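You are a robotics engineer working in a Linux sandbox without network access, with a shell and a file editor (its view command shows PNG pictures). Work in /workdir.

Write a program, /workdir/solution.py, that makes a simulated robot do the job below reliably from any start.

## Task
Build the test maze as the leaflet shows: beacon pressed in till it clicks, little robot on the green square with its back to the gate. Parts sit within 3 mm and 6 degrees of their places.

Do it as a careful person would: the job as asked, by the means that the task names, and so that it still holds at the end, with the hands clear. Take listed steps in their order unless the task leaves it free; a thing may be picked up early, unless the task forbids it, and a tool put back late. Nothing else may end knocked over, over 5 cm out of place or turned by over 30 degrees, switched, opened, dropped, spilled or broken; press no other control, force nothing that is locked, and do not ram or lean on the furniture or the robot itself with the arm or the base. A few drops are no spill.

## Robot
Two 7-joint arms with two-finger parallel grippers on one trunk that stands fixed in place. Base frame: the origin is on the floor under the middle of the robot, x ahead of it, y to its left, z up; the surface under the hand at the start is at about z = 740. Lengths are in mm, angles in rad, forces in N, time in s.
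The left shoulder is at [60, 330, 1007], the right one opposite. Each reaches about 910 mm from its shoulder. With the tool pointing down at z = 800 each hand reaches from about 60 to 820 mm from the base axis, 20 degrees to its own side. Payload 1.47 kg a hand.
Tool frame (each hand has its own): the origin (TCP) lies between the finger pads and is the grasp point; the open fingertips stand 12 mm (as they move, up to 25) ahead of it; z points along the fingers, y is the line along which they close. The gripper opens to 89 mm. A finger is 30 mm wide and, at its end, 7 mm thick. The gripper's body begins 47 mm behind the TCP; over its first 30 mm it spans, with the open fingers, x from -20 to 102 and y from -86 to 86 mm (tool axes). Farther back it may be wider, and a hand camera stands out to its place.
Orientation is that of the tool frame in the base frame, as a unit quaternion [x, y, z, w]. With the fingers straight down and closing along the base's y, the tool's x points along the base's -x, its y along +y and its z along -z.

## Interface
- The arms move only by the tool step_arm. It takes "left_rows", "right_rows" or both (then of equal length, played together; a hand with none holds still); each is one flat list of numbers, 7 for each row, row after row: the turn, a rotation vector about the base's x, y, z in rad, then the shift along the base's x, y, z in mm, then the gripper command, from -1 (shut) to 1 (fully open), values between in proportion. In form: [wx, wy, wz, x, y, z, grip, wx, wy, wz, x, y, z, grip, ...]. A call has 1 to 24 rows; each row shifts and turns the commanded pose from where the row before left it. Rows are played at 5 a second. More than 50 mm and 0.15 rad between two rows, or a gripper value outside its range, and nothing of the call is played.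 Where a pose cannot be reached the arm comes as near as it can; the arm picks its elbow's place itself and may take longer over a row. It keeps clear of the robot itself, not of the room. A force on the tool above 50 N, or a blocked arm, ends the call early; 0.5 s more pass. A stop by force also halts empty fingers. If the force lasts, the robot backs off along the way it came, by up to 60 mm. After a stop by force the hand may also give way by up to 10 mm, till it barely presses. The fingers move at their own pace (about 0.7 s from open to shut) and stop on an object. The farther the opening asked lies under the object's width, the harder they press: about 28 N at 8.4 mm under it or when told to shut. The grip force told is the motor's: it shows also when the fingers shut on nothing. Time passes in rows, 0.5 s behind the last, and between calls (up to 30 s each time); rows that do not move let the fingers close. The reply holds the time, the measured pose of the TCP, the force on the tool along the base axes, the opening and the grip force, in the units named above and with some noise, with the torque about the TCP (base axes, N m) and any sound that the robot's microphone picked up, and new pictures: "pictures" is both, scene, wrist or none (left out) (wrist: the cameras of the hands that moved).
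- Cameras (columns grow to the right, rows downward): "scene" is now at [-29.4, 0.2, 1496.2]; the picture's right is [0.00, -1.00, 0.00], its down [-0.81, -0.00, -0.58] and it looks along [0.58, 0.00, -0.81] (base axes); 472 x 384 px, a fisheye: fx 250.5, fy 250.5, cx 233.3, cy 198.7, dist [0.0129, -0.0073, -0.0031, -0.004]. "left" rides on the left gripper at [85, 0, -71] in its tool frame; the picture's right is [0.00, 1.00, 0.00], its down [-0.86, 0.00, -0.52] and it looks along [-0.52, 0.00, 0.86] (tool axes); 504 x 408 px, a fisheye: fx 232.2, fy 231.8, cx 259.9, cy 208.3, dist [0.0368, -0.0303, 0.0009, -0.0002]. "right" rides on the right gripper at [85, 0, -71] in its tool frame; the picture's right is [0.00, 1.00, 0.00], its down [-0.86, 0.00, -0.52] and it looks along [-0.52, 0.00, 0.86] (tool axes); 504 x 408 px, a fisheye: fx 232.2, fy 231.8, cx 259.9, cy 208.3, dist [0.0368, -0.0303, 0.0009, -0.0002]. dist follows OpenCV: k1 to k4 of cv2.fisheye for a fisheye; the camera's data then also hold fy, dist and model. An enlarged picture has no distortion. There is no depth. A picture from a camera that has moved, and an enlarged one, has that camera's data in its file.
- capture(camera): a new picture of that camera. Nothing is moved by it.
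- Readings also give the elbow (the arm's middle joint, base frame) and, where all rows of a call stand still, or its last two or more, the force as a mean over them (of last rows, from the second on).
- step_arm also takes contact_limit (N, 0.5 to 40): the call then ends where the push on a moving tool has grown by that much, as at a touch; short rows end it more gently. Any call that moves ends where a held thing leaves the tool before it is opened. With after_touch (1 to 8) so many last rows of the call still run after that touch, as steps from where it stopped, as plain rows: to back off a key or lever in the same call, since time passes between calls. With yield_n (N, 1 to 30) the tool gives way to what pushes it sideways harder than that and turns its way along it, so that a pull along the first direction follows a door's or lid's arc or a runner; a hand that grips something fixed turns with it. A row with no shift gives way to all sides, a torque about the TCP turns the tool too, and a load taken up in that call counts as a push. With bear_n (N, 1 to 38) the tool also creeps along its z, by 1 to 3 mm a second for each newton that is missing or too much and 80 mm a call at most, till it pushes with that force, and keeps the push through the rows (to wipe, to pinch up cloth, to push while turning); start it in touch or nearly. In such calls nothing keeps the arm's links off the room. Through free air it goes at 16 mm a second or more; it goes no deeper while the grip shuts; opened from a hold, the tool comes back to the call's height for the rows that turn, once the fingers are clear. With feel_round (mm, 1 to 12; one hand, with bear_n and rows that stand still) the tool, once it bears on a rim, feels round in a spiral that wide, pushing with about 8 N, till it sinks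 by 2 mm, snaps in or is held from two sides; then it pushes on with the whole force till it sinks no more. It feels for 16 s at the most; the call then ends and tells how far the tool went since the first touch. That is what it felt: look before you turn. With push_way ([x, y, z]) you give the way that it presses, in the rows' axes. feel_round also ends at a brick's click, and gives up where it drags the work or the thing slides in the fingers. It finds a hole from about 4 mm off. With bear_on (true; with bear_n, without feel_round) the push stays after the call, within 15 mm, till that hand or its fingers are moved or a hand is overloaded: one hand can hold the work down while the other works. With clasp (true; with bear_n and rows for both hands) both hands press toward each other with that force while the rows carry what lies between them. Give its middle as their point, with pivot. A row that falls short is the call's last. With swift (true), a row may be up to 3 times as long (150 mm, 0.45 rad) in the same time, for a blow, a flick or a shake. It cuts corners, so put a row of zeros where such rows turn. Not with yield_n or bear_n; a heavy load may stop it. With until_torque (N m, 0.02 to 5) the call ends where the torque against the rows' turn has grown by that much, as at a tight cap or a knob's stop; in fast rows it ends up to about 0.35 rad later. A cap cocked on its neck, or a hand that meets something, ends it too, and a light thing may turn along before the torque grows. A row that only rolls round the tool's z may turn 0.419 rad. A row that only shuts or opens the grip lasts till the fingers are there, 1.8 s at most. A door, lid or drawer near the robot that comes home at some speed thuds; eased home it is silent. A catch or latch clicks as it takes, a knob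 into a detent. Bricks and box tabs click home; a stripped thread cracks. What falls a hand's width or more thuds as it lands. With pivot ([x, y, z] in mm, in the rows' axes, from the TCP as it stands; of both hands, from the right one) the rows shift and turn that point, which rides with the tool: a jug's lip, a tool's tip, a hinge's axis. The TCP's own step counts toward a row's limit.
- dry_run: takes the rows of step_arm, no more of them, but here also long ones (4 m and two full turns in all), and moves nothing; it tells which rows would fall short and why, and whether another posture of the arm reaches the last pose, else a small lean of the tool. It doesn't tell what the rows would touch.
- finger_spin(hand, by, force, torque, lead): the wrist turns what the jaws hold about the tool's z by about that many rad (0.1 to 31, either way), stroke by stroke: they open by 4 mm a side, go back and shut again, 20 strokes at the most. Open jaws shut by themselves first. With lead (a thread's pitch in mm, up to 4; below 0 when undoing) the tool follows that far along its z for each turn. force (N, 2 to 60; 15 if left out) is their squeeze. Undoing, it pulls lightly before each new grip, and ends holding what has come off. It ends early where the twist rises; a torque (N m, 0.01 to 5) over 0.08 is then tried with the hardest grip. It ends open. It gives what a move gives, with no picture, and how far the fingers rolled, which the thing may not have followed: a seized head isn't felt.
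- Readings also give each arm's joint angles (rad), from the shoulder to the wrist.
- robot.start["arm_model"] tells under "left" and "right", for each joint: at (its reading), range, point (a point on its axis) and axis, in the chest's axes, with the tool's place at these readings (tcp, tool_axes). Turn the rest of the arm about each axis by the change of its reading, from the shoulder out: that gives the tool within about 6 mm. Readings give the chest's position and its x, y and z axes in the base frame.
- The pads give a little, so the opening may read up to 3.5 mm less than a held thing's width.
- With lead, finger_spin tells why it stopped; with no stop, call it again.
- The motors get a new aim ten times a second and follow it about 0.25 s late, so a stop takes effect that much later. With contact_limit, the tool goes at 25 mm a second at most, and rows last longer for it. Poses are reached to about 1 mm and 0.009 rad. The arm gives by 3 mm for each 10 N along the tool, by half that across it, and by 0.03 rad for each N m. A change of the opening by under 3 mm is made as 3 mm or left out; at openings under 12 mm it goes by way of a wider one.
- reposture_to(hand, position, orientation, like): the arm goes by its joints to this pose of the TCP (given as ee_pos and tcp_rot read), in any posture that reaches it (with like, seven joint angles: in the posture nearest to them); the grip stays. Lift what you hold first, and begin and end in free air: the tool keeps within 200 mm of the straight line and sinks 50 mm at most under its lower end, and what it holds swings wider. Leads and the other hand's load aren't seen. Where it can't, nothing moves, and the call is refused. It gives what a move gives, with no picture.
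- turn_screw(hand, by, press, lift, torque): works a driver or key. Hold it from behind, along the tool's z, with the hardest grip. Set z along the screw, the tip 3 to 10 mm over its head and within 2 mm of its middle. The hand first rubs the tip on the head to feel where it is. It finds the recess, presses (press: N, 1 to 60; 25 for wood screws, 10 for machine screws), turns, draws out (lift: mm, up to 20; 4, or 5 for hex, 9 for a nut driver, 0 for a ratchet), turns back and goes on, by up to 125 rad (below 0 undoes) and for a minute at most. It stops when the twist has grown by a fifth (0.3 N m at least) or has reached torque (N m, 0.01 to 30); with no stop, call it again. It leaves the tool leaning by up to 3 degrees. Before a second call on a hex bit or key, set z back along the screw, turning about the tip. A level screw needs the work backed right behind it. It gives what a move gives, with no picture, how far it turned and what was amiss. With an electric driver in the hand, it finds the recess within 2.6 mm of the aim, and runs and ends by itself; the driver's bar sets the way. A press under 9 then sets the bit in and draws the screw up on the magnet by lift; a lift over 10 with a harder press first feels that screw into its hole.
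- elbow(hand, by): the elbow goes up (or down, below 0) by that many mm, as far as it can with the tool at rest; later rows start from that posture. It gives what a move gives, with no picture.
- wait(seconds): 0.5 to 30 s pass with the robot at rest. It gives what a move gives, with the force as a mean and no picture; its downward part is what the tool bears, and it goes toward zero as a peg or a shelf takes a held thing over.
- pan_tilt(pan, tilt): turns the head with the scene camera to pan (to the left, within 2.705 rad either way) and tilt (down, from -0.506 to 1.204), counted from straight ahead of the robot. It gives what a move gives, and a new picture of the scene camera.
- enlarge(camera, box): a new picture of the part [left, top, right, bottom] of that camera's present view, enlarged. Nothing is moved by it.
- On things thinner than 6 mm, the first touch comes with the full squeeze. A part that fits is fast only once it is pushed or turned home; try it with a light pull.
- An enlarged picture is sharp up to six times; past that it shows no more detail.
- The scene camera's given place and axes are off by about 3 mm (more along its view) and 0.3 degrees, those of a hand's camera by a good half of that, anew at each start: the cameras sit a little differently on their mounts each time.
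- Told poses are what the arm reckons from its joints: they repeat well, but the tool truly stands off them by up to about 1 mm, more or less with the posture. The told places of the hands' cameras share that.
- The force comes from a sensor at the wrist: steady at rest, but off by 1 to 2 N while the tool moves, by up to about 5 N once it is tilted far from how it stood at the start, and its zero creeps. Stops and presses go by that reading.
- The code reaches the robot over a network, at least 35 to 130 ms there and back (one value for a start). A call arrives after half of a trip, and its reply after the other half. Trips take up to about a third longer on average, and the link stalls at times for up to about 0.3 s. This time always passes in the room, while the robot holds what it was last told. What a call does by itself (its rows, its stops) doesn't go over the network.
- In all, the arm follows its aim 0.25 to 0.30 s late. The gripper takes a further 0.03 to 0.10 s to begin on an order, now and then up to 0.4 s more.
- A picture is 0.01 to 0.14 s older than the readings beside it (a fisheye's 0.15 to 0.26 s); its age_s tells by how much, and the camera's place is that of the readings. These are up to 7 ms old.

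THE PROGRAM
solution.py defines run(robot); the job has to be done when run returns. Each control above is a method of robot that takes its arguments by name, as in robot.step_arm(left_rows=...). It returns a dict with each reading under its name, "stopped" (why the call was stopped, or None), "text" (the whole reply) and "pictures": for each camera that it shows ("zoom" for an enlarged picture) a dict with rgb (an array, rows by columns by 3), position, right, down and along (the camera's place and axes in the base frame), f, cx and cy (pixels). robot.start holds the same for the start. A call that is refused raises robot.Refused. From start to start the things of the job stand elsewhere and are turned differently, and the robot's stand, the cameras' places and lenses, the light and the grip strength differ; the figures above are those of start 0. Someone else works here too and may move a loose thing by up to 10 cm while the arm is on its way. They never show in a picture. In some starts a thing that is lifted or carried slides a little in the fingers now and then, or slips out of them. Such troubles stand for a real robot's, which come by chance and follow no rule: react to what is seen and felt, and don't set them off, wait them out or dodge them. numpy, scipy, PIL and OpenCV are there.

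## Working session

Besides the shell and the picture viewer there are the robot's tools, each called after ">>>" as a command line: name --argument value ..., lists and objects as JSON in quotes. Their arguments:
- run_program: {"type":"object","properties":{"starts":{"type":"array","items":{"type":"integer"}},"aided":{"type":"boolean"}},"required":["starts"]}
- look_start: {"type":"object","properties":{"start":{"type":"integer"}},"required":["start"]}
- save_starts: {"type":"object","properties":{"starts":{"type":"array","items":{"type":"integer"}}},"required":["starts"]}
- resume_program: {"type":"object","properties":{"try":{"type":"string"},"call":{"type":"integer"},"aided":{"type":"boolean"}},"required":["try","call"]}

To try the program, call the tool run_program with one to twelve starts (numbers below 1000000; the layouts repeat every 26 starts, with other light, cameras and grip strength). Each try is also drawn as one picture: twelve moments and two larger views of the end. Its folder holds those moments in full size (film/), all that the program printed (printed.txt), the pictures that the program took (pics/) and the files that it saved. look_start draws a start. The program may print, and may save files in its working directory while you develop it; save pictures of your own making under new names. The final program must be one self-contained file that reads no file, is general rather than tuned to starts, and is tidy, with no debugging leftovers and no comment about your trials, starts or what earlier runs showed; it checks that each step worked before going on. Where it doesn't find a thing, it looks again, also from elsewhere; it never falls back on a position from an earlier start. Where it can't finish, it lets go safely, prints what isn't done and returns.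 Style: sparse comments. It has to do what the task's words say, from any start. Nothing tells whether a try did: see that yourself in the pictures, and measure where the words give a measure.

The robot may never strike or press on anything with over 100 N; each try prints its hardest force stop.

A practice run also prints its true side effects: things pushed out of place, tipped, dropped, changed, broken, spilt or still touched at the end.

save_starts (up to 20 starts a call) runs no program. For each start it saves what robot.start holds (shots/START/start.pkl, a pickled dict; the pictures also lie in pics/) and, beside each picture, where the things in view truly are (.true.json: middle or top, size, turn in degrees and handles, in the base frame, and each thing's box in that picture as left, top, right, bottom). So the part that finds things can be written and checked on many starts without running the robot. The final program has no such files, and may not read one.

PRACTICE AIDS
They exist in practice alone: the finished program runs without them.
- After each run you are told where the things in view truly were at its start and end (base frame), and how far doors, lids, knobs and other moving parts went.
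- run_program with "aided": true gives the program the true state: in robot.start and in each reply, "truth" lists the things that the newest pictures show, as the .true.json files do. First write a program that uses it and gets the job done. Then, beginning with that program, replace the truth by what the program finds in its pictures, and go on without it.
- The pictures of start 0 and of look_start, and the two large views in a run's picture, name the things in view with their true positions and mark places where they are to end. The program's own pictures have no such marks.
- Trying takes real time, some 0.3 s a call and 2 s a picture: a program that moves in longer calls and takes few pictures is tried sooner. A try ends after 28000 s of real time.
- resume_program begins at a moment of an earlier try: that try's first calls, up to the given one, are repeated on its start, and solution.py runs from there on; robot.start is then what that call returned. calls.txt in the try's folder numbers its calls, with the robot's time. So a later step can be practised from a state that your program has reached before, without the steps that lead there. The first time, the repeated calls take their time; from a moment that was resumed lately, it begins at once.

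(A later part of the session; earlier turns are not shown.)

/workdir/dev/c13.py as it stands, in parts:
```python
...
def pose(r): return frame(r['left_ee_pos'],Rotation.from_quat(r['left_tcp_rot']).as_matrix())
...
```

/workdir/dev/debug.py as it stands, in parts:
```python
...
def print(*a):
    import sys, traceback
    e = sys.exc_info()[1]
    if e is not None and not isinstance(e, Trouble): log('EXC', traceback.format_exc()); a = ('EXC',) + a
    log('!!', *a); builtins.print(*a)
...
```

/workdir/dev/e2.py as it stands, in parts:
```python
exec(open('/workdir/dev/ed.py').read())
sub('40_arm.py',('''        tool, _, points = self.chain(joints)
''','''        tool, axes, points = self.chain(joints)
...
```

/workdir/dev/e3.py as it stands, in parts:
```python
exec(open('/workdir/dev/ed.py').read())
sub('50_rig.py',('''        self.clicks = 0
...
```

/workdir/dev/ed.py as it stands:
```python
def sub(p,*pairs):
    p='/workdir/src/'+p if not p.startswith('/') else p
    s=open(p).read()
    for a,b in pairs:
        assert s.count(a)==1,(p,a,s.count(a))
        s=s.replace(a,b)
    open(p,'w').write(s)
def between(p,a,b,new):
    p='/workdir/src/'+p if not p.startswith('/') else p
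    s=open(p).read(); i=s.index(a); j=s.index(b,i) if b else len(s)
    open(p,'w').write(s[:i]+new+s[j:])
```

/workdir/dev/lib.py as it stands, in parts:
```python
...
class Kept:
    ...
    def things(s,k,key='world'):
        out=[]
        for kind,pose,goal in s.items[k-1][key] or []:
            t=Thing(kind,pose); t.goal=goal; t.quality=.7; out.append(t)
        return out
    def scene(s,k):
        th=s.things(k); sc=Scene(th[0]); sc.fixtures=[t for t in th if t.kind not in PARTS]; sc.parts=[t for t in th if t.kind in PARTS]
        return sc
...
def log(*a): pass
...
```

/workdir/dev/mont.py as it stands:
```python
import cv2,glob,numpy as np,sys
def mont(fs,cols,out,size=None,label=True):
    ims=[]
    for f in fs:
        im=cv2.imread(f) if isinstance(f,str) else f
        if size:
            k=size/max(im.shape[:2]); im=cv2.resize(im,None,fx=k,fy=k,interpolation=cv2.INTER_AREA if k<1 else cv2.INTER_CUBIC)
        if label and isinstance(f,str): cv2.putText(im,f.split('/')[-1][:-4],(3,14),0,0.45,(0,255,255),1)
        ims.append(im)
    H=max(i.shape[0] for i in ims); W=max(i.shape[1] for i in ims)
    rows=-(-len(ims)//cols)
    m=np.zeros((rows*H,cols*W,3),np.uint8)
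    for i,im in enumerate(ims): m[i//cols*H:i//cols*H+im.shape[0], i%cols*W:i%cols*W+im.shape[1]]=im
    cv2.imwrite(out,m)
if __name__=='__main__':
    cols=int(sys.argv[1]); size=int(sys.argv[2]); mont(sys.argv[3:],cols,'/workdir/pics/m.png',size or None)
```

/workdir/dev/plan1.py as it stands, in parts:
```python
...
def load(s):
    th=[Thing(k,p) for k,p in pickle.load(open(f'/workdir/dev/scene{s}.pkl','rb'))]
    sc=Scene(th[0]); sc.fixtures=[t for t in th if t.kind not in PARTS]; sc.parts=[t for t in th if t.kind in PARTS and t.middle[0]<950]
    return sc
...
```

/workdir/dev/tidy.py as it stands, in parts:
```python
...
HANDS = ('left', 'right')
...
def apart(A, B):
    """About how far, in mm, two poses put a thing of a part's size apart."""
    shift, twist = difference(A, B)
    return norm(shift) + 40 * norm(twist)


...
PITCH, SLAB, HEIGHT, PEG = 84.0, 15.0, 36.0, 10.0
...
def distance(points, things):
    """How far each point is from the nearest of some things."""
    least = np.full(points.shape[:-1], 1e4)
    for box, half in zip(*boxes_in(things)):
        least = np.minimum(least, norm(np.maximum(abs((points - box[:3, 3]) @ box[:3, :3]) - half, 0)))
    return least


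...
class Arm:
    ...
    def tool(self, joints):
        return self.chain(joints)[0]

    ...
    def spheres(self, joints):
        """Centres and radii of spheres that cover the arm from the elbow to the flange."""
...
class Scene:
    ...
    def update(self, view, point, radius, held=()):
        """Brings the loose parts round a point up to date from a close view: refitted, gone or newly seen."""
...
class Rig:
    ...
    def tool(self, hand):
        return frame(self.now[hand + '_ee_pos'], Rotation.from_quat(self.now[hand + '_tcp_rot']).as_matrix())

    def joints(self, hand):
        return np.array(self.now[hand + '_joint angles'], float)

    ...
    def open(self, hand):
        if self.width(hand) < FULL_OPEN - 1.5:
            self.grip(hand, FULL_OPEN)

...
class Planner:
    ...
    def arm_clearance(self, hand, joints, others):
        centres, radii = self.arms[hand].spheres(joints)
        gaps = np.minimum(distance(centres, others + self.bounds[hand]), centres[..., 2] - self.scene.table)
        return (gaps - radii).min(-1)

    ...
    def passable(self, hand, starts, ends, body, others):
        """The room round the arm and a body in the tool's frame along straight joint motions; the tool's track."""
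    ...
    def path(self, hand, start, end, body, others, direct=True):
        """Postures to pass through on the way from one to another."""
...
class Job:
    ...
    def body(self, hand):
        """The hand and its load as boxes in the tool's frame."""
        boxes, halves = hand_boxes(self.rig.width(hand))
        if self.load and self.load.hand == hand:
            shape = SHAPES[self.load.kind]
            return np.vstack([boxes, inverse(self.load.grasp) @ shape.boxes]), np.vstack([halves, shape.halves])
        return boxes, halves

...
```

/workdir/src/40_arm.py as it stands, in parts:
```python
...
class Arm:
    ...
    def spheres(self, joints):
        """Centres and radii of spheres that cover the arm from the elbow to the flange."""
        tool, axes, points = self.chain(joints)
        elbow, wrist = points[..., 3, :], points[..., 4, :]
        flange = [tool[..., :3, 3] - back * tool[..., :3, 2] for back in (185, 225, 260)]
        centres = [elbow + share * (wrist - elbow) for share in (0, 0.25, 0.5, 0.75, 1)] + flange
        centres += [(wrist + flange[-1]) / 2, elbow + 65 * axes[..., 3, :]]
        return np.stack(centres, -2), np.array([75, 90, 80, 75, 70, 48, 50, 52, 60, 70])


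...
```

```bash
cd /workdir; export OMP_NUM_THREADS=1; cat > dev/noway.py <<'EOF'
exec(open('/workdir/dev/lib.py').read())
def state(K,call):
    now={}
    for l in K.R.log[:call+1]:
        if isinstance(l[2],dict): now.update(l[2])
    return now
def check(run,k,call):
    K=Kept(run); sc=K.scene(k); job=Job(K.R); job.scene=sc; sc.table=sc.board.pose[2,3]-SLAB
    job.planner=pl=Planner(job.rig.arms,sc,job.parked)
    job.rig.now.update(state(K,call))
    for hand in HANDS:
        q=job.rig.joints(hand); arm=job.rig.arms[hand]
        print(hand,q,job.rig.tool(hand)[:3,3],'parked',job.parked[hand], 'gap',pl.arm_clearance(hand,q,sc.things()),pl.arm_clearance(hand,job.parked[hand],sc.things()))
        if apart(job.rig.tool(hand),arm.tool(job.parked[hand]))>20:
            for n,qq in (('now',q),('park',job.parked[hand])):
                c,r=arm.spheres(qq)
                print(n,[np.round(distance(c,[b])-r) for b in pl.bounds[hand]])
                print(pl.passable(hand,qq[None],qq[None],job.body(hand),sc.things())[0][0,0])
            print(pl.passable(hand,q[None],job.parked[hand][None],job.body(hand),sc.things())[0].round())
            for i in range(3):
                try: print(len(pl.path(hand,q,job.parked[hand],job.body(hand),sc.things())))
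                except Trouble as e: print(e)
    return job
if __name__=='__main__':
    check(sys.argv[1],int(sys.argv[2]),int(sys.argv[3]))
EOF
python3 dev/noway.py 041_start141 46 172; python3 dev/noway.py 041_start141 165 538; grep -n -B5 -A1 "no free way" runs/041_start191/debug.txt runs/041_start193/debug.txt runs/041_start186/debug.txt | cut -c1-200
```

```text
left [ 0.52  0.93  0.4   1.04 -0.14  1.03 -0.78] [ 573.6 -185.1  871.4] parked [-0.03 -0.91 -0.34  2.25 -0.28  1.77 -1.87] gap 94.94086334844019 66.0736513822103
now [array([ 95., 140., 211., 276., 341., 416., 415., 413., 378., 144.]), array([363., 411., 483., 480., 424., 393., 391., 389., 408., 323.]), array([464., 405., 358., 318., 294., 300., 302., 307., 299., 532.])]
20.0
park [array([ 66.,  80., 119., 153., 192., 257., 255., 253., 221., 132.]), array([204., 160., 141., 117.,  93.,  92.,  90.,  88.,  91., 148.]), array([490., 504., 548., 596., 652., 718., 717., 718., 686., 556.])]
20.0
[[20. 20. 20. 20. 20. 20. 20. 20. 20. 20. 20. 20. 20. 20. 20. 20. 20. 20. 20. 20. 20. 20. 20. 20. 20.]]
2
2
2
right [-0.01 -0.92 -0.35  2.24 -0.28  1.78 -1.86] [ 229.7 -479.8 1119.8] parked [-0.03 -0.91 -0.34  2.25 -0.27  1.77 -1.88] gap 14.469533279981079 10.369201560574197
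left [-0.02 -0.92 -0.35  2.24 -0.28  1.78 -1.86] [ 229.9  480.  1120.1] parked [-0.03 -0.91 -0.34  2.25 -0.28  1.77 -1.87] gap 69.51463327153311 66.0736513822103
right [ 0.23  0.53  0.59  1.85  0.55  0.9  -1.9 ] [382.  142.2 871.9] parked [-0.03 -0.91 -0.34  2.25 -0.27  1.77 -1.88] gap 11.276000328845726 10.369201560574197
now [array([ 62.,  80., 138., 190., 242., 304., 319., 332., 288.,  11.]), array([708., 646., 609., 566., 524., 507., 487., 470., 498., 756.]), array([527., 477., 431., 377., 330., 313., 330., 347., 337., 474.])]
11.276000328845726
park [array([ 66.,  80., 119., 153., 192., 257., 255., 253., 221.,  10.]), array([887., 901., 929., 859., 789., 738., 736., 734., 763., 831.]), array([547., 561., 606., 655., 701., 762., 760., 759., 731., 491.])]
10.369201560574197
[[ 11.   2.  -7. -16. -23. -28. -29. -27. -23. -19. -16. -12.  -9.  -6.  -4.  -1.   1.   3.   5.   6.   7.   9.   9.  10.  10.]]
the arm has no free way
the arm has no free way
the arm has no free way
runs/041_start191/debug.txt-349-  load [ 0.04  0.04 -0.04] [-0.06  0.   -0.04] 0.93
runs/041_start191/debug.txt-350-   [k112 load c388]
runs/041_start191/debug.txt-351-  descend True [ 0.29 -0.23  5.54]
runs/041_start191/debug.txt-352-  release 5.0 20.1
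runs/041_start191/debug.txt-353-   [k114 inspect c394]
runs/041_start191/debug.txt:354:!! The arm has no free way.
runs/041_start191/debug.txt:355:!! The arm has no free way.
runs/041_start191/debug.txt:356:!! The arm has no free way.
runs/041_start191/debug.txt-357-  board [-1.08  2.6   4.85] [ 0.09 -0.08 -0.05] 0.46 0.81
--
runs/041_start193/debug.txt-534-   [k168 inspect c628]
runs/041_start193/debug.txt-535-  seen [-1.94 -0.33  0.05] [-0.01 -0.01 -0.32] 0.85
runs/041_start193/debug.txt-536-  descend False [-0.01 -0.06 -0.05]
runs/041_start193/debug.txt-537-  grip 36.1 [ 1.2 -0.6 -1.3]
runs/041_start193/debug.txt-538-  by joints
runs/041_start193/debug.txt:539:!! The arm has no free way.
runs/041_start193/debug.txt-540-  by joints
--
runs/041_start186/debug.txt-456-  release 5.0 40.0
runs/041_start186/debug.txt-457-  board [-0.37  0.17 -0.23] [-0.09  0.24 -0.01] 0.78 0.78
runs/041_start186/debug.txt-458-   [k155 placed c494]
runs/041_start186/debug.txt-459- placed robot [-13.41  -0.88  -1.31] 1.6 0.4 0.65 0.67 all 0.60 rival 0.35
runs/041_start186/debug.txt-460-MOVE gate at [366, -343, 757] 0 [('right', 10, 0, 7.7)] 816.0
runs/041_start186/debug.txt:461:!! The arm has no free way.
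runs/041_start186/debug.txt-462-  board [ 0.51 -0.73  0.78] [-0.07 -0.2  -0.05] 0.74 0.75
```

```bash
cd /workdir; export OMP_NUM_THREADS=1; python3 - <<'EOF'
exec(open('dev/ed.py').read())
sub('40_arm.py',("elbow + 65 * axes[..., 3, :]]","elbow + 65 * self.side * axes[..., 3, :]]"))
EOF
python3 dev/noway.py 041_start141 165 538;  python3 dev/noway.py 041_start191 114 394; sed -n 300,365p runs/041_start191/debug.txt | cut -c1-200
```

```text
left [-0.02 -0.92 -0.35  2.24 -0.28  1.78 -1.86] [ 229.9  480.  1120.1] parked [-0.03 -0.91 -0.34  2.25 -0.28  1.77 -1.87] gap 69.51463327153311 66.0736513822103
right [ 0.23  0.53  0.59  1.85  0.55  0.9  -1.9 ] [382.  142.2 871.9] parked [-0.03 -0.91 -0.34  2.25 -0.27  1.77 -1.88] gap 61.50057336847499 66.11285549771117
now [array([ 62.,  80., 138., 190., 242., 304., 319., 332., 288., 126.]), array([708., 646., 609., 566., 524., 507., 487., 470., 498., 670.]), array([527., 477., 431., 377., 330., 313., 330., 347., 337., 591.])]
20.0
park [array([ 66.,  80., 119., 153., 192., 257., 255., 253., 221., 132.]), array([887., 901., 929., 859., 789., 738., 736., 734., 763., 952.]), array([547., 561., 606., 655., 701., 762., 760., 759., 731., 613.])]
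20.0
[[20. 20. 20. 20. 20. 20. 20. 20. 20. 20. 17. 17. 19. 20. 20. 20. 20. 20. 20. 20. 20. 20. 20. 20. 20.]]
2
2
2
left [-0.02 -0.92 -0.35  2.24 -0.28  1.77 -1.87] [ 230.4  480.6 1120.4] parked [-0.03 -0.91 -0.34  2.25 -0.28  1.77 -1.87] gap 67.84956319665753 66.06516472147291
right [ 0.22  0.77  1.07  1.64 -0.69  1.26 -2.76] [351.1 151.  870. ] parked [-0.03 -0.91 -0.34  2.25 -0.28  1.77 -1.88] gap 86.42391709725976 66.10437601645913
now [array([ 86.,  89., 120., 147., 173., 201., 201., 200., 188., 142.]), array([674., 638., 626., 584., 506., 457., 452., 448., 478., 633.]), array([521., 439., 366., 288., 212., 169., 160., 156., 185., 563.])]
20.0
park [array([ 66.,  80., 119., 153., 192., 257., 255., 253., 221., 132.]), array([ 937.,  951.,  929.,  859.,  789.,  738.,  736.,  734.,  763., 1002.]), array([547., 561., 606., 655., 701., 762., 760., 759., 731., 613.])]
20.0
[[20. 20. 20. 20. 20. 20. 20. 20. 20. 16.  8.  3. -1. -0.  3. 11. 20. 20. 20. 20. 20. 20. 20. 20. 20.]]
2
2
2
  descend False [-0.08  0.2   0.26]
  fits [(0.1, 0.89), (0.1, 0.79), (1.9, 0.83), (1.8, 0.74), (5.2, 0.76), (7.1, 0.55)]
  load [-0.03 -0.   -0.02] [ 0.08 -0.04 -0.07] 0.89
   [k101 load c340]
  board [-0.04 -0.21 -0.1 ] [-0.01 -0.1  -0.06] 0.82 0.82
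   [k102 aim c340]
 aim [-0.11 -0.22 -0.06] [ 0.03 -0.12 -0.17]
  fits [(0.1, 0.95), (2.1, 0.81), (2.9, 0.81), (0.6, 0.78), (5.4, 0.57), (3.4, 0.84)]
  load [ 0.01 -0.05 -0.04] [-0.02 -0.07  0.03] 0.95
   [k103 load c343]
 dip 0 1 [-0.17 -0.28 -5.19] 0.2871605662877785 [-0.1  0.5 -0.1]
 seat 8 [ 0.69 -0.29  0.17] [-0.3  0.6  0.3]
  release 5.0 20.1
  board [ 0.34 -0.03 -0.28] [0.   0.06 0.11] 0.83 0.83
   [k104 placed c349]
 placed wall [ 0.47  0.05 -0.08] 0.7 0.6 0.95 0.91 all 0.97 rival 0.96
MOVE wall at [338, -391, 757] 0 [('right', 10, 0, 1.4)] 549.0
   [k106 inspect c353]
  seen [-2.17  0.82 -0.48] [ 0.02 -0.01  0.06] 0.88
  descend False [-0.12  0.33 -0.04]
   [k108 inspect c356]
  seen [-1.85  0.54 -0.07] [-0.02 -0.    0.11] 0.90
  descend False [-0.34  0.59  0.46]
  grip 9.9 [-0.4  0.2  0.4]
  by joints
refused
refused
refused
refused
!! The arm refuses the way.
  by joints
refused
refused
refused
refused
!! The arm refuses the way.
  by joints
refused
refused
refused
refused
!! The arm refuses the way.
  carried None 0.7042941373471757 [ 0.07 -0.13 -0.15  0.02  0.14 -0.09 -0.07]
   [k110 inspect c384]
  fits [(0.6, 0.79), (1.1, 0.71), (4.8, 0.6), (3.9, 0.67), (0.6, 0.71), (1.5, 0.67)]
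  load [-0.33 -0.06 -0.3 ] [ 0.02 -0.14 -0.08] 0.79
   [k111 load c385]
  descend False [ 0.11 -0.4  -0.31]
  fits [(0.1, 0.93), (0.9, 0.83), (0.8, 0.85), (1.1, 0.84), (1.1, 0.83), (0.7, 0.85)]
  load [ 0.04  0.04 -0.04] [-0.06  0.   -0.04] 0.93
   [k112 load c388]
  descend True [ 0.29 -0.23  5.54]
  release 5.0 20.1
   [k114 inspect c394]
!! The arm has no free way.
!! The arm has no free way.
!! The arm has no free way.
  board [-1.08  2.6   4.85] [ 0.09 -0.08 -0.05] 0.46 0.81
  board [ 0.79 -0.7  -0.57] [0.05 0.   0.15] 0.72 0.73
  board [0.28 0.14 0.48] [0.   0.02 0.02] 0.69 0.69
  board [ 0.12 -0.68  0.1 ] [-0.07 -0.24 -0.04] 0.78 0.79
  board [-0.45  0.77  1.38] [ 0.01 -0.19  0.07] 0.83 0.84
   [k115 survey c436]
survey [616.9  -50.29 754.06] ['board', 'leaflet', 'wall holder', 'post holder'] [('robot at [389, 251, 765]', 0, 0.72), ('gate at [441, -352, 758]', 0, 0.87), ('wall at [528, -429, 757]', 0, 0.86), (
  board [-0.7   0.33 -0.25] [ 0.14  0.   -0.05] 0.76 0.76
 placed post [ 0.4  -0.16  0.57] 0.9 1.2 0.77 0.74 all 0.75 rival 0.44
```

```bash
cd /workdir; export OMP_NUM_THREADS=1; python3 - <<'EOF'
import pickle,numpy as np
np.set_printoptions(precision=2,suppress=True,linewidth=200)
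L=pickle.load(open('runs/041_start191/log.pkl','rb'))
now={}
for i,l in enumerate(L):
    if isinstance(l[2],dict): now.update(l[2])
    if 356<=i<=385:
        if l[0]=='reposture_to': print(i,l[0],np.array(l[1]['position']),np.array(l[1]['like']), l[2] if isinstance(l[2],str) else 'ok')
        else: print(i,l[0],np.array(now['right_ee_pos']),np.array(now['right_joint angles']))
EOF
```

```text
356 enlarge [ 337.2 -390.5  812.6] [ 0.72  0.42 -1.14  2.33 -2.61 -0.81 -0.39]
357 step_arm [ 337.2 -390.5  812.7] [ 0.72  0.42 -1.14  2.33 -2.61 -0.81 -0.39]
358 step_arm [ 337.2 -390.5  812.7] [ 0.72  0.42 -1.14  2.33 -2.61 -0.81 -0.39]
359 step_arm [ 337.3 -390.5  773.5] [ 0.58  0.49 -1.01  2.35 -2.49 -0.72 -0.5 ]
360 step_arm [ 337.3 -390.5  773.5] [ 0.58  0.49 -1.01  2.35 -2.49 -0.72 -0.5 ]
361 step_arm [ 337.8 -390.5  871. ] [ 0.93  0.3  -1.33  2.26 -2.78 -0.93 -0.21]
362 reposture_to [ 691.96 -486.61  894.7 ] [ 0.49  0.55 -0.84  1.98 -1.07  0.02  0.24] it found no way there; nothing moved
363 step_arm [ 337.8 -390.6  931.4] [ 1.22  0.33 -1.67  2.18 -2.78 -1.11 -0.23]
364 reposture_to [ 665.76 -464.13  960.46] [ 0.65  0.47 -1.13  1.94 -1.75 -0.3  -0.08] ok
365 reposture_to [ 758.53 -306.    955.12] [ 0.56  0.5  -0.56  1.77 -0.9   0.31  0.22] it found no way there; nothing moved
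366 step_arm [ 636.2 -475.7  997.3] [ 0.84  0.45 -1.4   1.96 -1.89 -0.4   0.06]
367 reposture_to [ 767.89 -306.02  982.19] [ 0.63  0.51 -0.68  1.77 -1.06  0.22  0.26] it found no way there; nothing moved
368 step_arm [ 589.5 -495.  1056.5] [ 1.08  0.44 -1.76  1.96 -2.05 -0.56  0.16]
369 reposture_to [ 762.64 -327.95  992.66] [ 0.72  0.51 -0.81  1.8  -1.    0.2   0.32] it found no way there; nothing moved
370 step_arm [ 541.7 -514.6 1117.5] [ 1.22  0.46 -2.05  1.91 -2.14 -0.75  0.19]
371 reposture_to [ 654.9  -310.71 1118.45] [ 0.57  0.35 -1.06  1.62 -1.85 -0.92  0.14] ok
372 reposture_to [ 601.2  -142.06 1348.01] [-0.07  0.25 -0.06  1.34 -1.56 -1.1   0.1 ] ok
373 reposture_to [ 704.19 -138.83  960.75] [-0.64  0.59  0.9   1.91 -1.22  0.08 -1.  ] it found no way there; nothing moved
374 reposture_to [ 718.59 -171.66  972.21] [-0.68  0.58  0.89  1.89 -1.23  0.07 -1.03] it found no way there; nothing moved
375 reposture_to [ 710.   -146.72  975.94] [-0.63  0.54  0.9   1.9  -1.18  0.14 -1.02] it found no way there; nothing moved
376 reposture_to [ 733.74 -166.75  988.36] [-0.64  0.6   0.86  1.83 -1.28  0.04 -0.98] it found no way there; nothing moved
377 reposture_to [ 715.69   63.27 1152.34] [ 0.09  0.48  0.46  1.49 -1.08  0.05 -1.26] it found no way there; nothing moved
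378 reposture_to [ 724.51   51.25 1148.21] [ 0.08  0.48  0.45  1.49 -1.04  0.05 -1.29] it found no way there; nothing moved
379 reposture_to [ 736.09   30.72 1137.42] [ 0.06  0.49  0.46  1.5  -1.01  0.1  -1.29] it found no way there; nothing moved
380 reposture_to [ 700.47   75.24 1151.71] [ 0.09  0.46  0.48  1.52 -1.09  0.05 -1.24] it found no way there; nothing moved
381 dry_run [ 601.2 -142.1 1348.3] [-0.08  0.25 -0.05  1.33 -1.57 -1.1   0.1 ]
382 step_arm [ 638.5  137.  1036.8] [ 0.07  0.62  0.82  1.48 -0.94  0.58 -1.86]
383 step_arm [350.8 151.8 870.9] [ 0.21  0.78  1.09  1.64 -0.7   1.26 -2.75]
384 enlarge [350.8 151.8 870.9] [ 0.21  0.78  1.09  1.64 -0.7   1.26 -2.75]
385 enlarge [350.8 151.8 870.9] [ 0.21  0.78  1.09  1.64 -0.7   1.26 -2.75]
```

```bash
cd /workdir; grep -n "^survey\|^!!\|^MOVE robot\|^MOVE gate" runs/041_start193/debug.txt | cut -c1-900; grep -n "^survey" runs/041_start141/debug.txt | cut -c1-900; grep -n "robot" runs/041_start193/debug.txt | cut -c1-150 | head
```

```text
7:survey [616.16 -99.21 753.7 ] ['board', 'leaflet', 'wall holder', 'post holder'] [('robot at [376, -20, 765]', 0, 0.74), ('gate at [506, -319, 744]', 90, 0.82), ('beacon at [440, 234, 750]', 90, 0.7), ('wall at [691, -315, 757]', 0, 0.78), ('wall at [589, -324, 757]', 0, 0.77), ('wall at [642, -530, 757]', 0, 0.8), ('wall at [875, -439, 757]', 0, 0.83), ('wall at [412, -449, 757]', 0, 0.77), ('wall at [375, -201, 757]', 0, 0.69), ('post at [569, 330, 762]', 0, 0.7), ('post at [463, 190, 762]', 0, 0.7), ('post at [444, 82, 762]', 0, 0.7), ('post at [759, 116, 762]', 0, 0.66), ('post at [796, 197, 762]', 0, 0.65), ('post at [803, 151, 762]', 0, 0.68)]
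430:!! A robot is not to be seen.
437:survey [616.65 -99.11 754.12] ['board', 'leaflet', 'wall holder', 'post holder'] [('robot at [376, -20, 765]', 0, 0.77), ('gate at [507, -318, 744]', 90, 0.8)]
456:MOVE robot at [376, -20, 765] 0 [('left', 24, 0, 0.5)] 830.6
461:!! A view is out of reach.
480:!! A robot is not to be seen.
487:survey [617.45 -99.48 754.49] ['board', 'leaflet', 'wall holder', 'post holder'] [('gate at [508, -319, 744]', 90, 0.8), ('robot at [340, 69, 765]', 0, 0.74)]
503:MOVE robot at [340, 69, 765] 0 [('left', 24, 0, 0.8)] 917.0
530:MOVE gate at [508, -319, 744] 90 [('right', 36, 0, 6.7), ('left', 74, 0, 5.7), ('left', 10, 0, 4.9)] 967.6
539:!! The arm has no free way.
571:MOVE gate at [375, 149, 744] 90 [('left', 74, 0, 6.1), ('left', 10, 0, 4.9)] 1050.2
591:MOVE gate at [501, 375, 757] 0 [('left', 10, 0, 4.9)] 1102.1
643:!! real 1634 cpu 154 calls 738 clock 1172
7:survey [616.52 -99.77 753.65] ['board', 'leaflet', 'wall holder', 'post holder'] [('robot at [376, -21, 765]', 0, 0.71), ('gate at [507, -320, 744]', 90, 0.82), ('beacon at [440, 233, 750]', 90, 0.71), ('wall at [691, -315, 757]', 0, 0.77), ('wall at [590, -325, 757]', 0, 0.78), ('wall at [643, -530, 756]', 0, 0.77), ('wall at [876, -439, 757]', 0, 0.8), ('wall at [412, -451, 757]', 0, 0.77), ('wall at [375, -202, 757]', 0, 0.68), ('post at [463, 189, 762]', 0, 0.7), ('post at [444, 81, 762]', 0, 0.67), ('post at [759, 115, 761]', 0, 0.63), ('post at [795, 197, 762]', 0, 0.65), ('post at [802, 151, 762]', 0, 0.68), ('post at [569, 329, 761]', 0, 0.7), ('post at [508, 153, 764]', 90, 0.8)]
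7:survey [616.16 -99.21 753.7 ] ['board', 'leaflet', 'wall holder', 'post holder'] [('robot at [376, -20, 765]', 0, 0.74), ('gate at [506, -319, 744]'
430:!! A robot is not to be seen.
437:survey [616.65 -99.11 754.12] ['board', 'leaflet', 'wall holder', 'post holder'] [('robot at [376, -20, 765]', 0, 0.77), ('gate at [507, -318, 744
456:MOVE robot at [376, -20, 765] 0 [('left', 24, 0, 0.5)] 830.6
480:!! A robot is not to be seen.
487:survey [617.45 -99.48 754.49] ['board', 'leaflet', 'wall holder', 'post holder'] [('gate at [508, -319, 744]', 90, 0.8), ('robot at [340, 69, 765]
503:MOVE robot at [340, 69, 765] 0 [('left', 24, 0, 0.8)] 917.0
529: placed robot [-14.41   0.01  -1.92] 2.2 0.3 0.61 0.60 all 0.68 rival 0.51
566: placed robot [-13.1    0.75  -1.15] 1.4 0.2 0.74 0.68 all 0.64 rival 0.48
637: placed robot [-13.16   0.82  -1.11] 1.3 0.2 0.71 0.73 all 0.64 rival 0.49
```

```bash
cd /workdir; cat src/45_scene.py
```

```text
# ---------------------------------------------------------------- what stands on the table

WALL_RESTS = [np.eye(4), turn(X, 90), turn(X, 180), turn(Y, 90)]
RESTS = {'post': [np.eye(4), turn(Y, 90), turn(Y, 180)], 'wall': WALL_RESTS, 'gate': WALL_RESTS[:2] + WALL_RESTS[3:],
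         'beacon': [np.eye(4), turn(Y, 90)],
         'robot': [np.eye(4), turn(X, 109), turn(X, -109), turn(Y, -95), turn(Y, 110.5)]}
SHOWN_BY = {GREY: ('post', 'wall'), RED: ('post', 'wall'), GREEN: ('gate',), YELLOW: ('beacon',), ORANGE: ('beacon',),
            BLUE: ('robot',)}
TABLE_GREY = 0.46


def balance(view):
    """Gains that make the table a neutral middle grey; they are applied to the view."""
    pixels = np.log(view.image[(view.valid > 0.5) & (view.known.max(2) == 0)][::20] + 0.01)
    tints = pixels - pixels[:, 1:2]
    tint = np.median(tints, 0)
    for spread in (0.1, 0.06, 0.04):
        table = norm(tints - tint) <= max(spread, norm(tints - tint).min())
        tint = np.median(tints[table], 0)
    gains = (TABLE_GREY * np.exp(-tint - np.median(pixels[table, 1]))).astype(np.float32)
    view.image *= gains
    return gains


def locate(kind, views, poses, spread, others=()):
    """The best of these poses of a large thing, refined; None if it doesn't fit."""
    shape, places = SHAPES[kind], apply(poses, SHAPES[kind].middle[None])[:, 0]
    matcher = Matcher(views, places.mean(0), shape.radius + norm(np.ptp(places, axis=0)) / 2, 3.5)
    starts = distinct(matcher.choose(shape, 200, poses[len(poses) // 2]).best(poses)[:100], 5, 4)
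    middle = apply(starts[0], shape.middle[None])[0]
    matcher = Matcher(views, middle, shape.radius + 30, 1.5).choose(shape, 400, starts[0], others)
    pose = matcher.best(np.array([matcher.climb(shape, start, (4, 4, 0, 0, 0, 2), 6) for start in starts]))[0]
    pose, _ = refine(shape, pose, views, others, pose, spread, reach=2.5)
    score, most = matcher.rate(pose[None])
    return Thing(kind, pose) if score[0] > 0.35 * most[0] else None


def corner_match(pose, view, others):
    """How well the gate's corners match the green in a view; its tongues are chamfered at the foot only."""
    def greenness(uv):
        red, green, blue = cv2.split(sample(view.image, uv))
        return (green - (red + blue) / 2) / (green + 0.02)

    tongues = np.median(greenness(view.project(apply(pose, combinations((-35.3, 35.3), [0], range(10, 27, 4))))[None]))
    window, total = 0.4 * np.dstack(np.mgrid[-16:17, -16:17]), 0.0
    for corner in apply(pose, combinations((-35, 35), [0], (3, 33))):
        grain = view.grain(corner)
        uv = view.project(corner) + window / grain
        rays = view.rays(uv).reshape(-1, 3) * grain * view.focal
        near, far = view.eye + 0.98 * rays, apply(inverse(pose), view.eye + 2 * rays)
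        seen = view.shows(near, 2) & ~blocked(near, view.eye, box_planes(*boxes_in(others + view.hand)), 0.5)
        green = (ramp(greenness(uv) / max(tongues, 0.06), 0.25, 0.75) - 0.5) * seen.reshape(uv.shape[:2])
        gate = blocked(far, apply(inverse(pose), view.eye[None])[0], SHAPES['gate'].planes, 0).reshape(green.shape)
        matches = cv2.matchTemplate(np.float32(green), np.float32(2 * gate[3:-3, 3:-3] - 1), cv2.TM_CCORR)
        total += matches.max() * 0.16 * min(1, 0.4 / grain) ** 2
    return total


def turned_robot(pose, degrees):
    """The little robot turned about the long axis of its body, which then looks much the same."""
    return pose @ frame(-6.7 * X) @ turn(Z, degrees) @ frame(6.7 * X)


def lowest(kind, pose):
    return apply(pose, SHAPES[kind].corners)[..., 2].min(-1)


class Scene:
    """The fixtures and the parts, as last seen."""

    def __init__(self, board):
        self.board, self.fixtures, self.parts = board, [board], []
        self.table = board.pose[2, 3] - SLAB
        self.limits = np.array([(250, 950), (-650, 650)])
        self.gate_top = Z

    def loose(self, kind=None):
        return [part for part in self.parts if part.goal is None and kind in (None, part.kind)]

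    def placed(self, kind=None):
        return [part for part in self.parts if part.goal is not None and kind in (None, part.kind)]

    def lacking(self):
        return [kind for kind, count in PARTS.items() if sum(part.kind == kind for part in self.parts) < count]

    def on_board(self, part):
        return (abs(apply(inverse(self.board.pose), part.middle[None])[0, :2]) < (1.5 * PITCH + 8, 2 * PITCH + 8)).all()

    def move_board(self, pose):
        self.board.pose = pose
        for part in self.placed():
            part.pose = pose @ part.goal

    def things(self, *but):
        return [thing for thing in self.fixtures + self.parts if thing not in but]

    def find_fixtures(self, views):
        x, y, _ = self.board.pose[:3, 3]
        for view in views:
            view.known[:] = 0
            view.mark([self.board] + view.hand)
        grid = combinations(np.arange(150, 300, 5) + x, np.arange(-252, 253, 7) + y, [self.table + 5], range(-8, 9, 2))
        poses = frame(grid[:, :3]) @ turn(Z, grid[:, 3]) @ turn(Y, 30)
        found = [locate('leaflet', views, poses, (3, 3, 0.3, 0.05, 0.3, 2), self.fixtures)]
        for kind in ('wall holder', 'post holder'):
            grid = combinations(range(-80, 81, 10), range(-420, 421, 7), [0], range(-20, 21, 5))
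            poses = frame(grid[:, :3] + (x, y, self.table)) @ turn(Z, grid[:, 3])
            found.append(locate(kind, views, poses, (3, 3, 0.1, 0.03, 0.03, 2)))
            for view in views:
                view.mark(filter(None, found), 3)
        self.fixtures = list({thing.kind: thing for thing in self.fixtures + found if thing}.values())

    def find_edges(self, view):
        """Notes how far the table reaches to either side."""
        colours = colour_maps(blur(view.image, 2))
        plain = (colours.max(2) < 0.3) & (view.valid > 0.5)
        columns = np.flatnonzero(plain.sum(0) > 0.15 * len(plain))
        ends = view.on_level([(columns[-1], 0), (columns[0], 0)], self.table)[:, 1]
        self.limits[1] = ends + (10, -10)

    def support(self, points):
        """The height of what lies under each point."""
        heights = np.full(len(points), self.table)
        for thing in self.fixtures:
            if thing.kind != 'leaflet':
                box, half = thing.pose @ thing.shape.boxes[0], thing.shape.halves[0]
                over = (abs(apply(inverse(box), points)[:, :2]) < half[:2]).all(1)
                heights[over] = box[2, 3] + half[2]
        return heights

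    def gap_under(self, kind, pose):
        """How far a part is above the table, the board or a holder; a peg may be in a hole of the last two."""
        corners = apply(pose, SHAPES[kind].corners)
        support = self.support(corners)
        gap = (corners[:, 2] - support).min()
        holed = kind in ('post', 'beacon') and lean(pose) < 10 and support.min() > self.table + PEG
        return gap + PEG * (holed and gap < -PEG / 2)

    def guesses(self, kind, colour, view, uv, count, rests):
        """Poses of a part that put a spot of this colour on a pixel: in these rests, or else lying anyhow."""
        shape = SHAPES[kind]
        raised = RNG.choice([0, 6, SLAB], count, p=[0.4, 0.2, 0.4]).astype(float)
        if rests:
            odds = np.where(np.arange(len(rests)) < 2, 4, 1)
            poses = turn(Z, RNG.uniform(0, 360, count)) @ RNG.choice(rests, count, p=odds / odds.sum())
        else:
            poses = frame(R=Rotation.from_quat(RNG.standard_normal((count, 4))).as_matrix())
            raised += RNG.uniform(-HEIGHT, HEIGHT, count).clip(0) * (raised == SLAB)
        spots = shape.spots[shape.spots[:, 7] == colour]
        spots = spots[RNG.choice(len(spots), count, p=spots[:, 6] / spots[:, 6].sum())]
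        offsets, normals = ((poses[:, :3, :3] @ spots[:, k:k + 3, None])[..., 0] for k in (0, 3))
        ray, heights = view.rays(uv), offsets[:, 2] - lowest(kind, poses)
        poses[:, :3, 3] = view.eye + ray * ((self.table + raised + heights - view.eye[2]) / ray[2])[:, None] - offsets
        under = self.support(apply(poses, shape.middle[None])[:, 0]) - self.table
        return poses[(normals @ ray < 0.2) & np.where(under > 0, raised >= under - 2, raised <= (0 if rests else 6))]

    def improved(self, kind, guesses, matcher, count, spread):
        """The best few different guesses, each improved, with their scores."""
        shape, trials = SHAPES[kind], []
        poses = matcher.choose(shape, 110).best(guesses)[:400]
        poses = poses[part_clearance(kind, poses, self.things()) > -7]
        while len(poses) and len(trials) < count:
            pose = matcher.climb(shape, poses[0], spread, 5, 120)
            trials.append((matcher.rate(pose[None])[0][0], kind, pose))
            moves = norm(apply(poses, shape.middle[None])[:, 0] - apply(poses[0], shape.middle[None]))
            alike = (poses[:, :3, :3] * poses[0, :3, :3]).sum(1)[:, 0 if kind == 'robot' else 2:].min(1)
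            poses = poses[(moves > 8) | (alike < 0.8)]
        return trials

    def fit(self, kind, pose, views, spread, others):
        """A part fitted from a rough pose, with its score and the share of the most that it could score."""
        shape, part = SHAPES[kind], Thing(kind, pose)
        radius = shape.radius + 3 * spread[0]
        matcher = Matcher(views, part.middle, radius, 0.9)
        patches = [patch for patch in (view.patch(part.middle, radius, 0.2) for view in views) if patch]
        if not matcher.layers:
            return part
        eye = max(patches, key=lambda patch: self.visible(part, patch, others) / patch.grain(part.middle)).eye

        def best_from(starts, play):
            fits = []
            for start in starts:
                fitted, share = refine(shape, start, patches, others, start, play)
                score, most = matcher.choose(shape, 250, fitted, others).rate(fitted[None])
                fits.append(((score[0] / most[0] + share) / 2, score[0], fitted))
            return max(fits, key=lambda fit: fit[0])

        climbed = matcher.choose(shape, 120, pose, others).climb(shape, pose, spread, 6, 200)
        best = best_from((pose, climbed), (2, 2, 2, 3, 3, 5))
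        level = self.grounded(kind, self.upright(kind, best[2]), eye)
        if level is not None:
            climbed = matcher.choose(shape, 120, level, others).climb(shape, level, (1.5, 1.5, 0, 0, 0, 3), 4, 120)
            resting = best_from((level, climbed), (2, 2, 0.4, 0.1, 0.1, 5))
            propped = part_clearance(kind, shifted(resting[2], 5 * Z)[None], others)[0] < 1.5
            if resting[0] > best[0] - (0.04 if propped else 0.2):
                best = resting
        part.quality, part.score, pose = best
        grounded = self.grounded(kind, pose, eye)
        part.pose = pose if grounded is None or abs(grounded - pose)[2, 3] < 1 else grounded
        if part_clearance(kind, part.pose[None], others)[0] > 3:
            afloat, tipping = self.gap_under(kind, part.pose) > 3, level is None and kind != 'robot'
            part.quality *= 0.5 if afloat else 0.7 if tipping else 1.0
        if kind == 'beacon':
            part.pose = min(twins(kind, part.pose), key=lambda twin: twin[2, 0])
        if kind == 'gate':
            part.pose = self.right_way_up(part.pose, patches, others)
        return part

    def right_way_up(self, pose, views, others):
        """The gate's pose, turned over if its tongues say so; where they don't tell, as it was before."""
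        poses = np.array([pose, pose @ frame(HEIGHT * Z) @ turn(X, 180)])
        matches = [sum(corner_match(pose, view, others) for view in views) for pose in poses]
        return poses[(matches + poses[:, :3, 2] @ (0.5 * Z + 1.2 * self.gate_top)).argmax()]

    @staticmethod
    def upright(kind, pose):
        """The pose turned level, if that changes it little."""
        ups = {'beacon': [Z, unit(pose[2, :3] * (1, 1, 0))], 'robot': [rest[2, :3] for rest in RESTS['robot']]}
        ups = ups.get(kind, [Z, -Z, X, -X, Y, -Y])
        up = pose[:3, :3] @ max(ups, key=lambda u: pose[2, :3] @ u)
        if up[2] < np.cos(np.radians(25)):
            return None
        return nudged(pose, np.r_[0, 0, 0, unit(np.cross(up, Z)) * np.arccos(min(up[2], 1))],
                      apply(pose, SHAPES[kind].middle[None])[0])

    def grounded(self, kind, pose, eye):
        """The pose moved along the line of sight until it touches the ground, if the eye could mistake the two."""
        if pose is None:
            return None
        sight = eye - apply(pose, SHAPES[kind].middle[None])[0]
        shift = -self.gap_under(kind, pose) * sight / max(sight[2], 1)
        return shifted(pose, shift) if norm(shift) < 1.5 + 0.035 * norm(sight) else None

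    def explain(self, colour, view, uv, views):
        """The part that best accounts for a colour at a pixel, if any does."""
        matcher, parts = Matcher(views, view.on_level(uv, self.table + 25), 95, 1.6), []

        def consider(kind, pose):
            part = self.fit(kind, pose, views, (1.5, 1.5, 2, 4, 4, 4), self.things())
            if part.quality > (0.5 if colour == GREY else 0.28) and part.score > 120 and self.plausible(part):
                parts.append(part)

        def search(kinds, count, few, rests):
            spread, trials = (3, 3, 2, 4, 4, 8) if rests else (3, 3, 3, 10, 10, 10), []
            for kind in kinds:
                guesses = self.guesses(kind, colour, view, uv, count, rests and RESTS[kind][rests])
                trials += self.improved(kind, guesses, matcher, few, spread)
            trials.sort(key=lambda trial: -trial[0])
            for score, kind, pose in trials[:few]:
                if score > max(50, 0.7 * trials[0][0]):
                    consider(kind, pose)
            return trials[0][0] if trials else 0

        def best():
            return max(parts, key=lambda part: part.score * part.quality ** 2, default=None)

        def wanting():
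            return not parts or best().quality < 0.65

        # The little robot hides much of itself, so each of its rests gets its own search.
        if colour == BLUE:
            promise = max(search(['robot'], 5000, 2, slice(i, i + 1)) for i in range(len(RESTS['robot'])))
        else:
            promise = search(SHOWN_BY[colour], 8000, 3, slice(None))
            if parts and wanting():
                search([best().kind], 12000, 4, slice(None))
        if promise > 120 and wanting():
            search([kind for kind in SHOWN_BY[colour] if kind in self.lacking()], 30000, 5, None)
        if parts and colour == BLUE:
            for pose in turned_robot(best().pose, np.array([90, 180, 270])):
                consider('robot', pose)
        return best()

    def plausible(self, part):
        """Whether a part is over the table and isn't inside something else."""
        place = part.middle[:2]
        body = (part.pose @ part.shape.boxes[:1])[None]
        return (((self.limits[:, 0] < place) & (place < self.limits[:, 1])).all()
                and lowest(part.kind, part.pose) > self.table - 5
                and clearance(body, part.shape.halves[0], self.things(part))[0] > -5)

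    def discover(self, views, held=(), within=None):
        """Adds parts for the colours that no known thing accounts for."""
        for view in views:
            view.known[:] = 0
            view.mark(self.things() + view.hand + list(held), 2.5)
        found, tried = [], []
        for colours, least in (((BLUE, YELLOW, GREEN, ORANGE), 0.45), ((RED,), 0.6), ((RED,), 0.22), ((GREY,), 0.6)):
            for view in views:
                for colour, uv in self.peaks(view, colours, least):
                    point = view.on_level(uv, self.table + 25)
                    known = view.known[int(uv[1]), int(uv[0]), colour]
                    again = any(norm(point - p) < 14 and c == colour and v is view for c, v, p in tried)
                    if known or again or (within and not within(point)):
                        continue
                    tried.append((colour, view, point))
                    part = self.explain(colour, view, uv, views)
                    if part:
                        self.parts.append(part)
                        found.append(part)
                        for other in views:
                            other.mark([part], 2.5)
        return found

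    def visible(self, thing, view, others):
        """The share of a thing's near side that a view shows."""
        shape, eye = thing.shape, apply(inverse(thing.pose), view.eye[None])[0]
        spots = shape.spots[::max(1, len(shape.spots) // 300)]
        points = spots[((eye - spots[:, :3]) * spots[:, 3:6]).sum(1) > 0, :3]
        if not view.shows(apply(thing.pose, points)).any():
            return 0.0
        return in_sight(shape, thing.pose, points[~blocked(points, eye, shape.planes, -0.02)], view, others).mean()

    def follow_fixtures(self, view, held):
        """Puts the fixtures where a close view has them."""
        for thing in self.fixtures:
            shape, others = thing.shape, self.things(thing) + list(held)
            if thing.kind != 'leaflet' and self.visible(thing, view, others) > 0.12:
                matcher = Matcher([view], thing.middle, shape.radius, 1.0).choose(shape, 300, thing.pose, others)
                pose = matcher.climb(shape, thing.pose, (2, 2, 0, 0, 0, 0), 4, 100)
                pose, share = refine(shape, pose, [view], others, thing.pose, (1, 1, 0.01, 0.01, 0.01, 0.1))
                if share > 0.5:
                    thing.pose = pose
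        self.move_board(self.board.pose)

    def follow_board(self, views, held=(), search=2.5):
        """Where some views from one place have the board; None if it doesn't show well."""
        board, shape, others = self.board, self.board.shape, self.parts + list(held)
        matcher = Matcher(views, board.middle, shape.radius, 1.0).choose(shape, 400, board.pose, others)
        steps = np.linspace(-2 * search, 2 * search, 13)
        pose = matcher.best(shifted(board.pose, combinations(steps, steps, [0])))[0]
        pose = matcher.climb(shape, pose, (search / 3, search / 3, search, 0, 0, 0.2), 5, 120,
                             sight_axes(board.middle - views[0].eye, Y))
        fits = [refine(shape, start, views, others, start, (3, 3, 3, 0.3, 0.3, 0.4)) for start in (board.pose, pose)]
        pose, share = max(fits, key=lambda fit: fit[1])
        log('  board', (pose - board.pose)[:3, 3], np.degrees(difference(pose, board.pose)[1]), '%.2f %.2f' % (fits[0][1], fits[1][1]))
        return pose if share > 0.45 else None

    def seated(self, part, goal, views):
        """Whether some views show a part in its place, and not raised or back to front."""
        place, others, shape = self.board.pose @ goal, self.things(part), part.shape
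        matcher = Matcher(views, apply(place, shape.middle[None])[0], shape.radius + 45, 0.5)
        pose = matcher.choose(shape, 250, place, others, tint=0.2).climb(shape, place, (0.7, 0.7, 2, 1, 1, 1))
        play = (1, 1, 1, 1.5, 1.5, 2)
        fits = [refine(shape, start, views, others, place, play, reach=1.0) for start in (place, pose)]
        pose, share = fits[int(fits[1][1] > fits[0][1] + 0.05)]
        off, turned = misfit(part.kind, pose, place)
        raised = shifted(pose, np.r_[0, 4:41][:, None] * Z)
        rating, *rivals = np.divide(*matcher.choose(shape, 250, pose, others).rate(raised))
        if part.kind == 'robot':
            pose = turned_robot(pose, 180)
            rivals += list(np.divide(*matcher.choose(shape, 250, pose, others).rate(pose[None])))
        log(' placed', part.kind, (pose - place)[:3, 3], '%.1f %.1f' % (off, turned), '%.2f %.2f' % (fits[0][1], fits[1][1]), 'all %.2f rival %.2f' % (rating, max(rivals)))
        return share > 0.45 and off < 2.5 and turned < 4.5 and rating > max(0.45, *rivals)

    def update(self, view, point, radius, held=()):
        """Brings the loose parts round a point up to date from a close view: refitted, gone or newly seen."""
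        def within(place):
            return norm((place - point)[:2]) < radius + 25 and unit(view.eye - place)[2] > 0.3

        self.follow_fixtures(view, held)
        for gate in self.loose('gate'):
            self.gate_top = gate.pose[:3, 2]
        seen, doubtful = [], []
        for part in self.loose():
            others = self.things(part) + list(held)
            share = self.visible(part, view, others)
            if share > 0.35 and within(part.middle):
                view.known[:] = 0
                view.mark(others + view.hand, 1.0)
                again = self.fit(part.kind, part.pose, [view], (2.5, 2.5, 1, 2, 2, 4), others)
                if again.quality > 0.3:
                    part.pose, part.quality = again.pose, again.quality
                    seen.append(part)
                if again.quality < 0.65:
                    doubtful.append((part, again.quality > 0.4 or share < 0.6))
        self.parts = [part for part in self.parts if part not in dict(doubtful)]
        found = self.discover([view], held, within)
        for part, credible in doubtful:
            heirs = [new for new in found if norm(new.middle - part.middle) < 20]
            for heir in heirs:
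                heir.misses = part.misses
                if part in seen and heir.kind == part.kind and heir.quality < part.quality:
                    heir.pose, heir.quality = part.pose, part.quality
            if credible and not heirs:
                self.parts.append(part)

    def peaks(self, view, colours, least):
        """Pixels in the middle of unexplained patches of these colours, the strongest first."""
        centre = view.on_level(view.size / 2, self.table)
        coarse = view.patch(centre, 3000, 1.3)
        evidence, found = np.maximum(coarse.evidence(), 0), []
        grain = coarse.grain(centre)
        for colour in colours:
            strength = blur(evidence[..., colour], 3.2 / grain) * (evidence[..., colour] > 0.5)
            for v, u in np.argwhere((strength > least) & (strength >= grown(strength, int(10 / grain)))):
                uv = (np.array([u, v]) - coarse.centre) * view.focal / coarse.focal + view.centre
                x, y, _ = view.on_level(uv, self.table + 15)
                if self.limits[0, 0] < x < self.limits[0, 1] and self.limits[1, 0] < y < self.limits[1, 1]:
                    found.append((strength[v, u], colour, np.clip(uv, 0, view.size - 1)))
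        return [peak[1:] for peak in sorted(found, key=lambda peak: -peak[0])]
```

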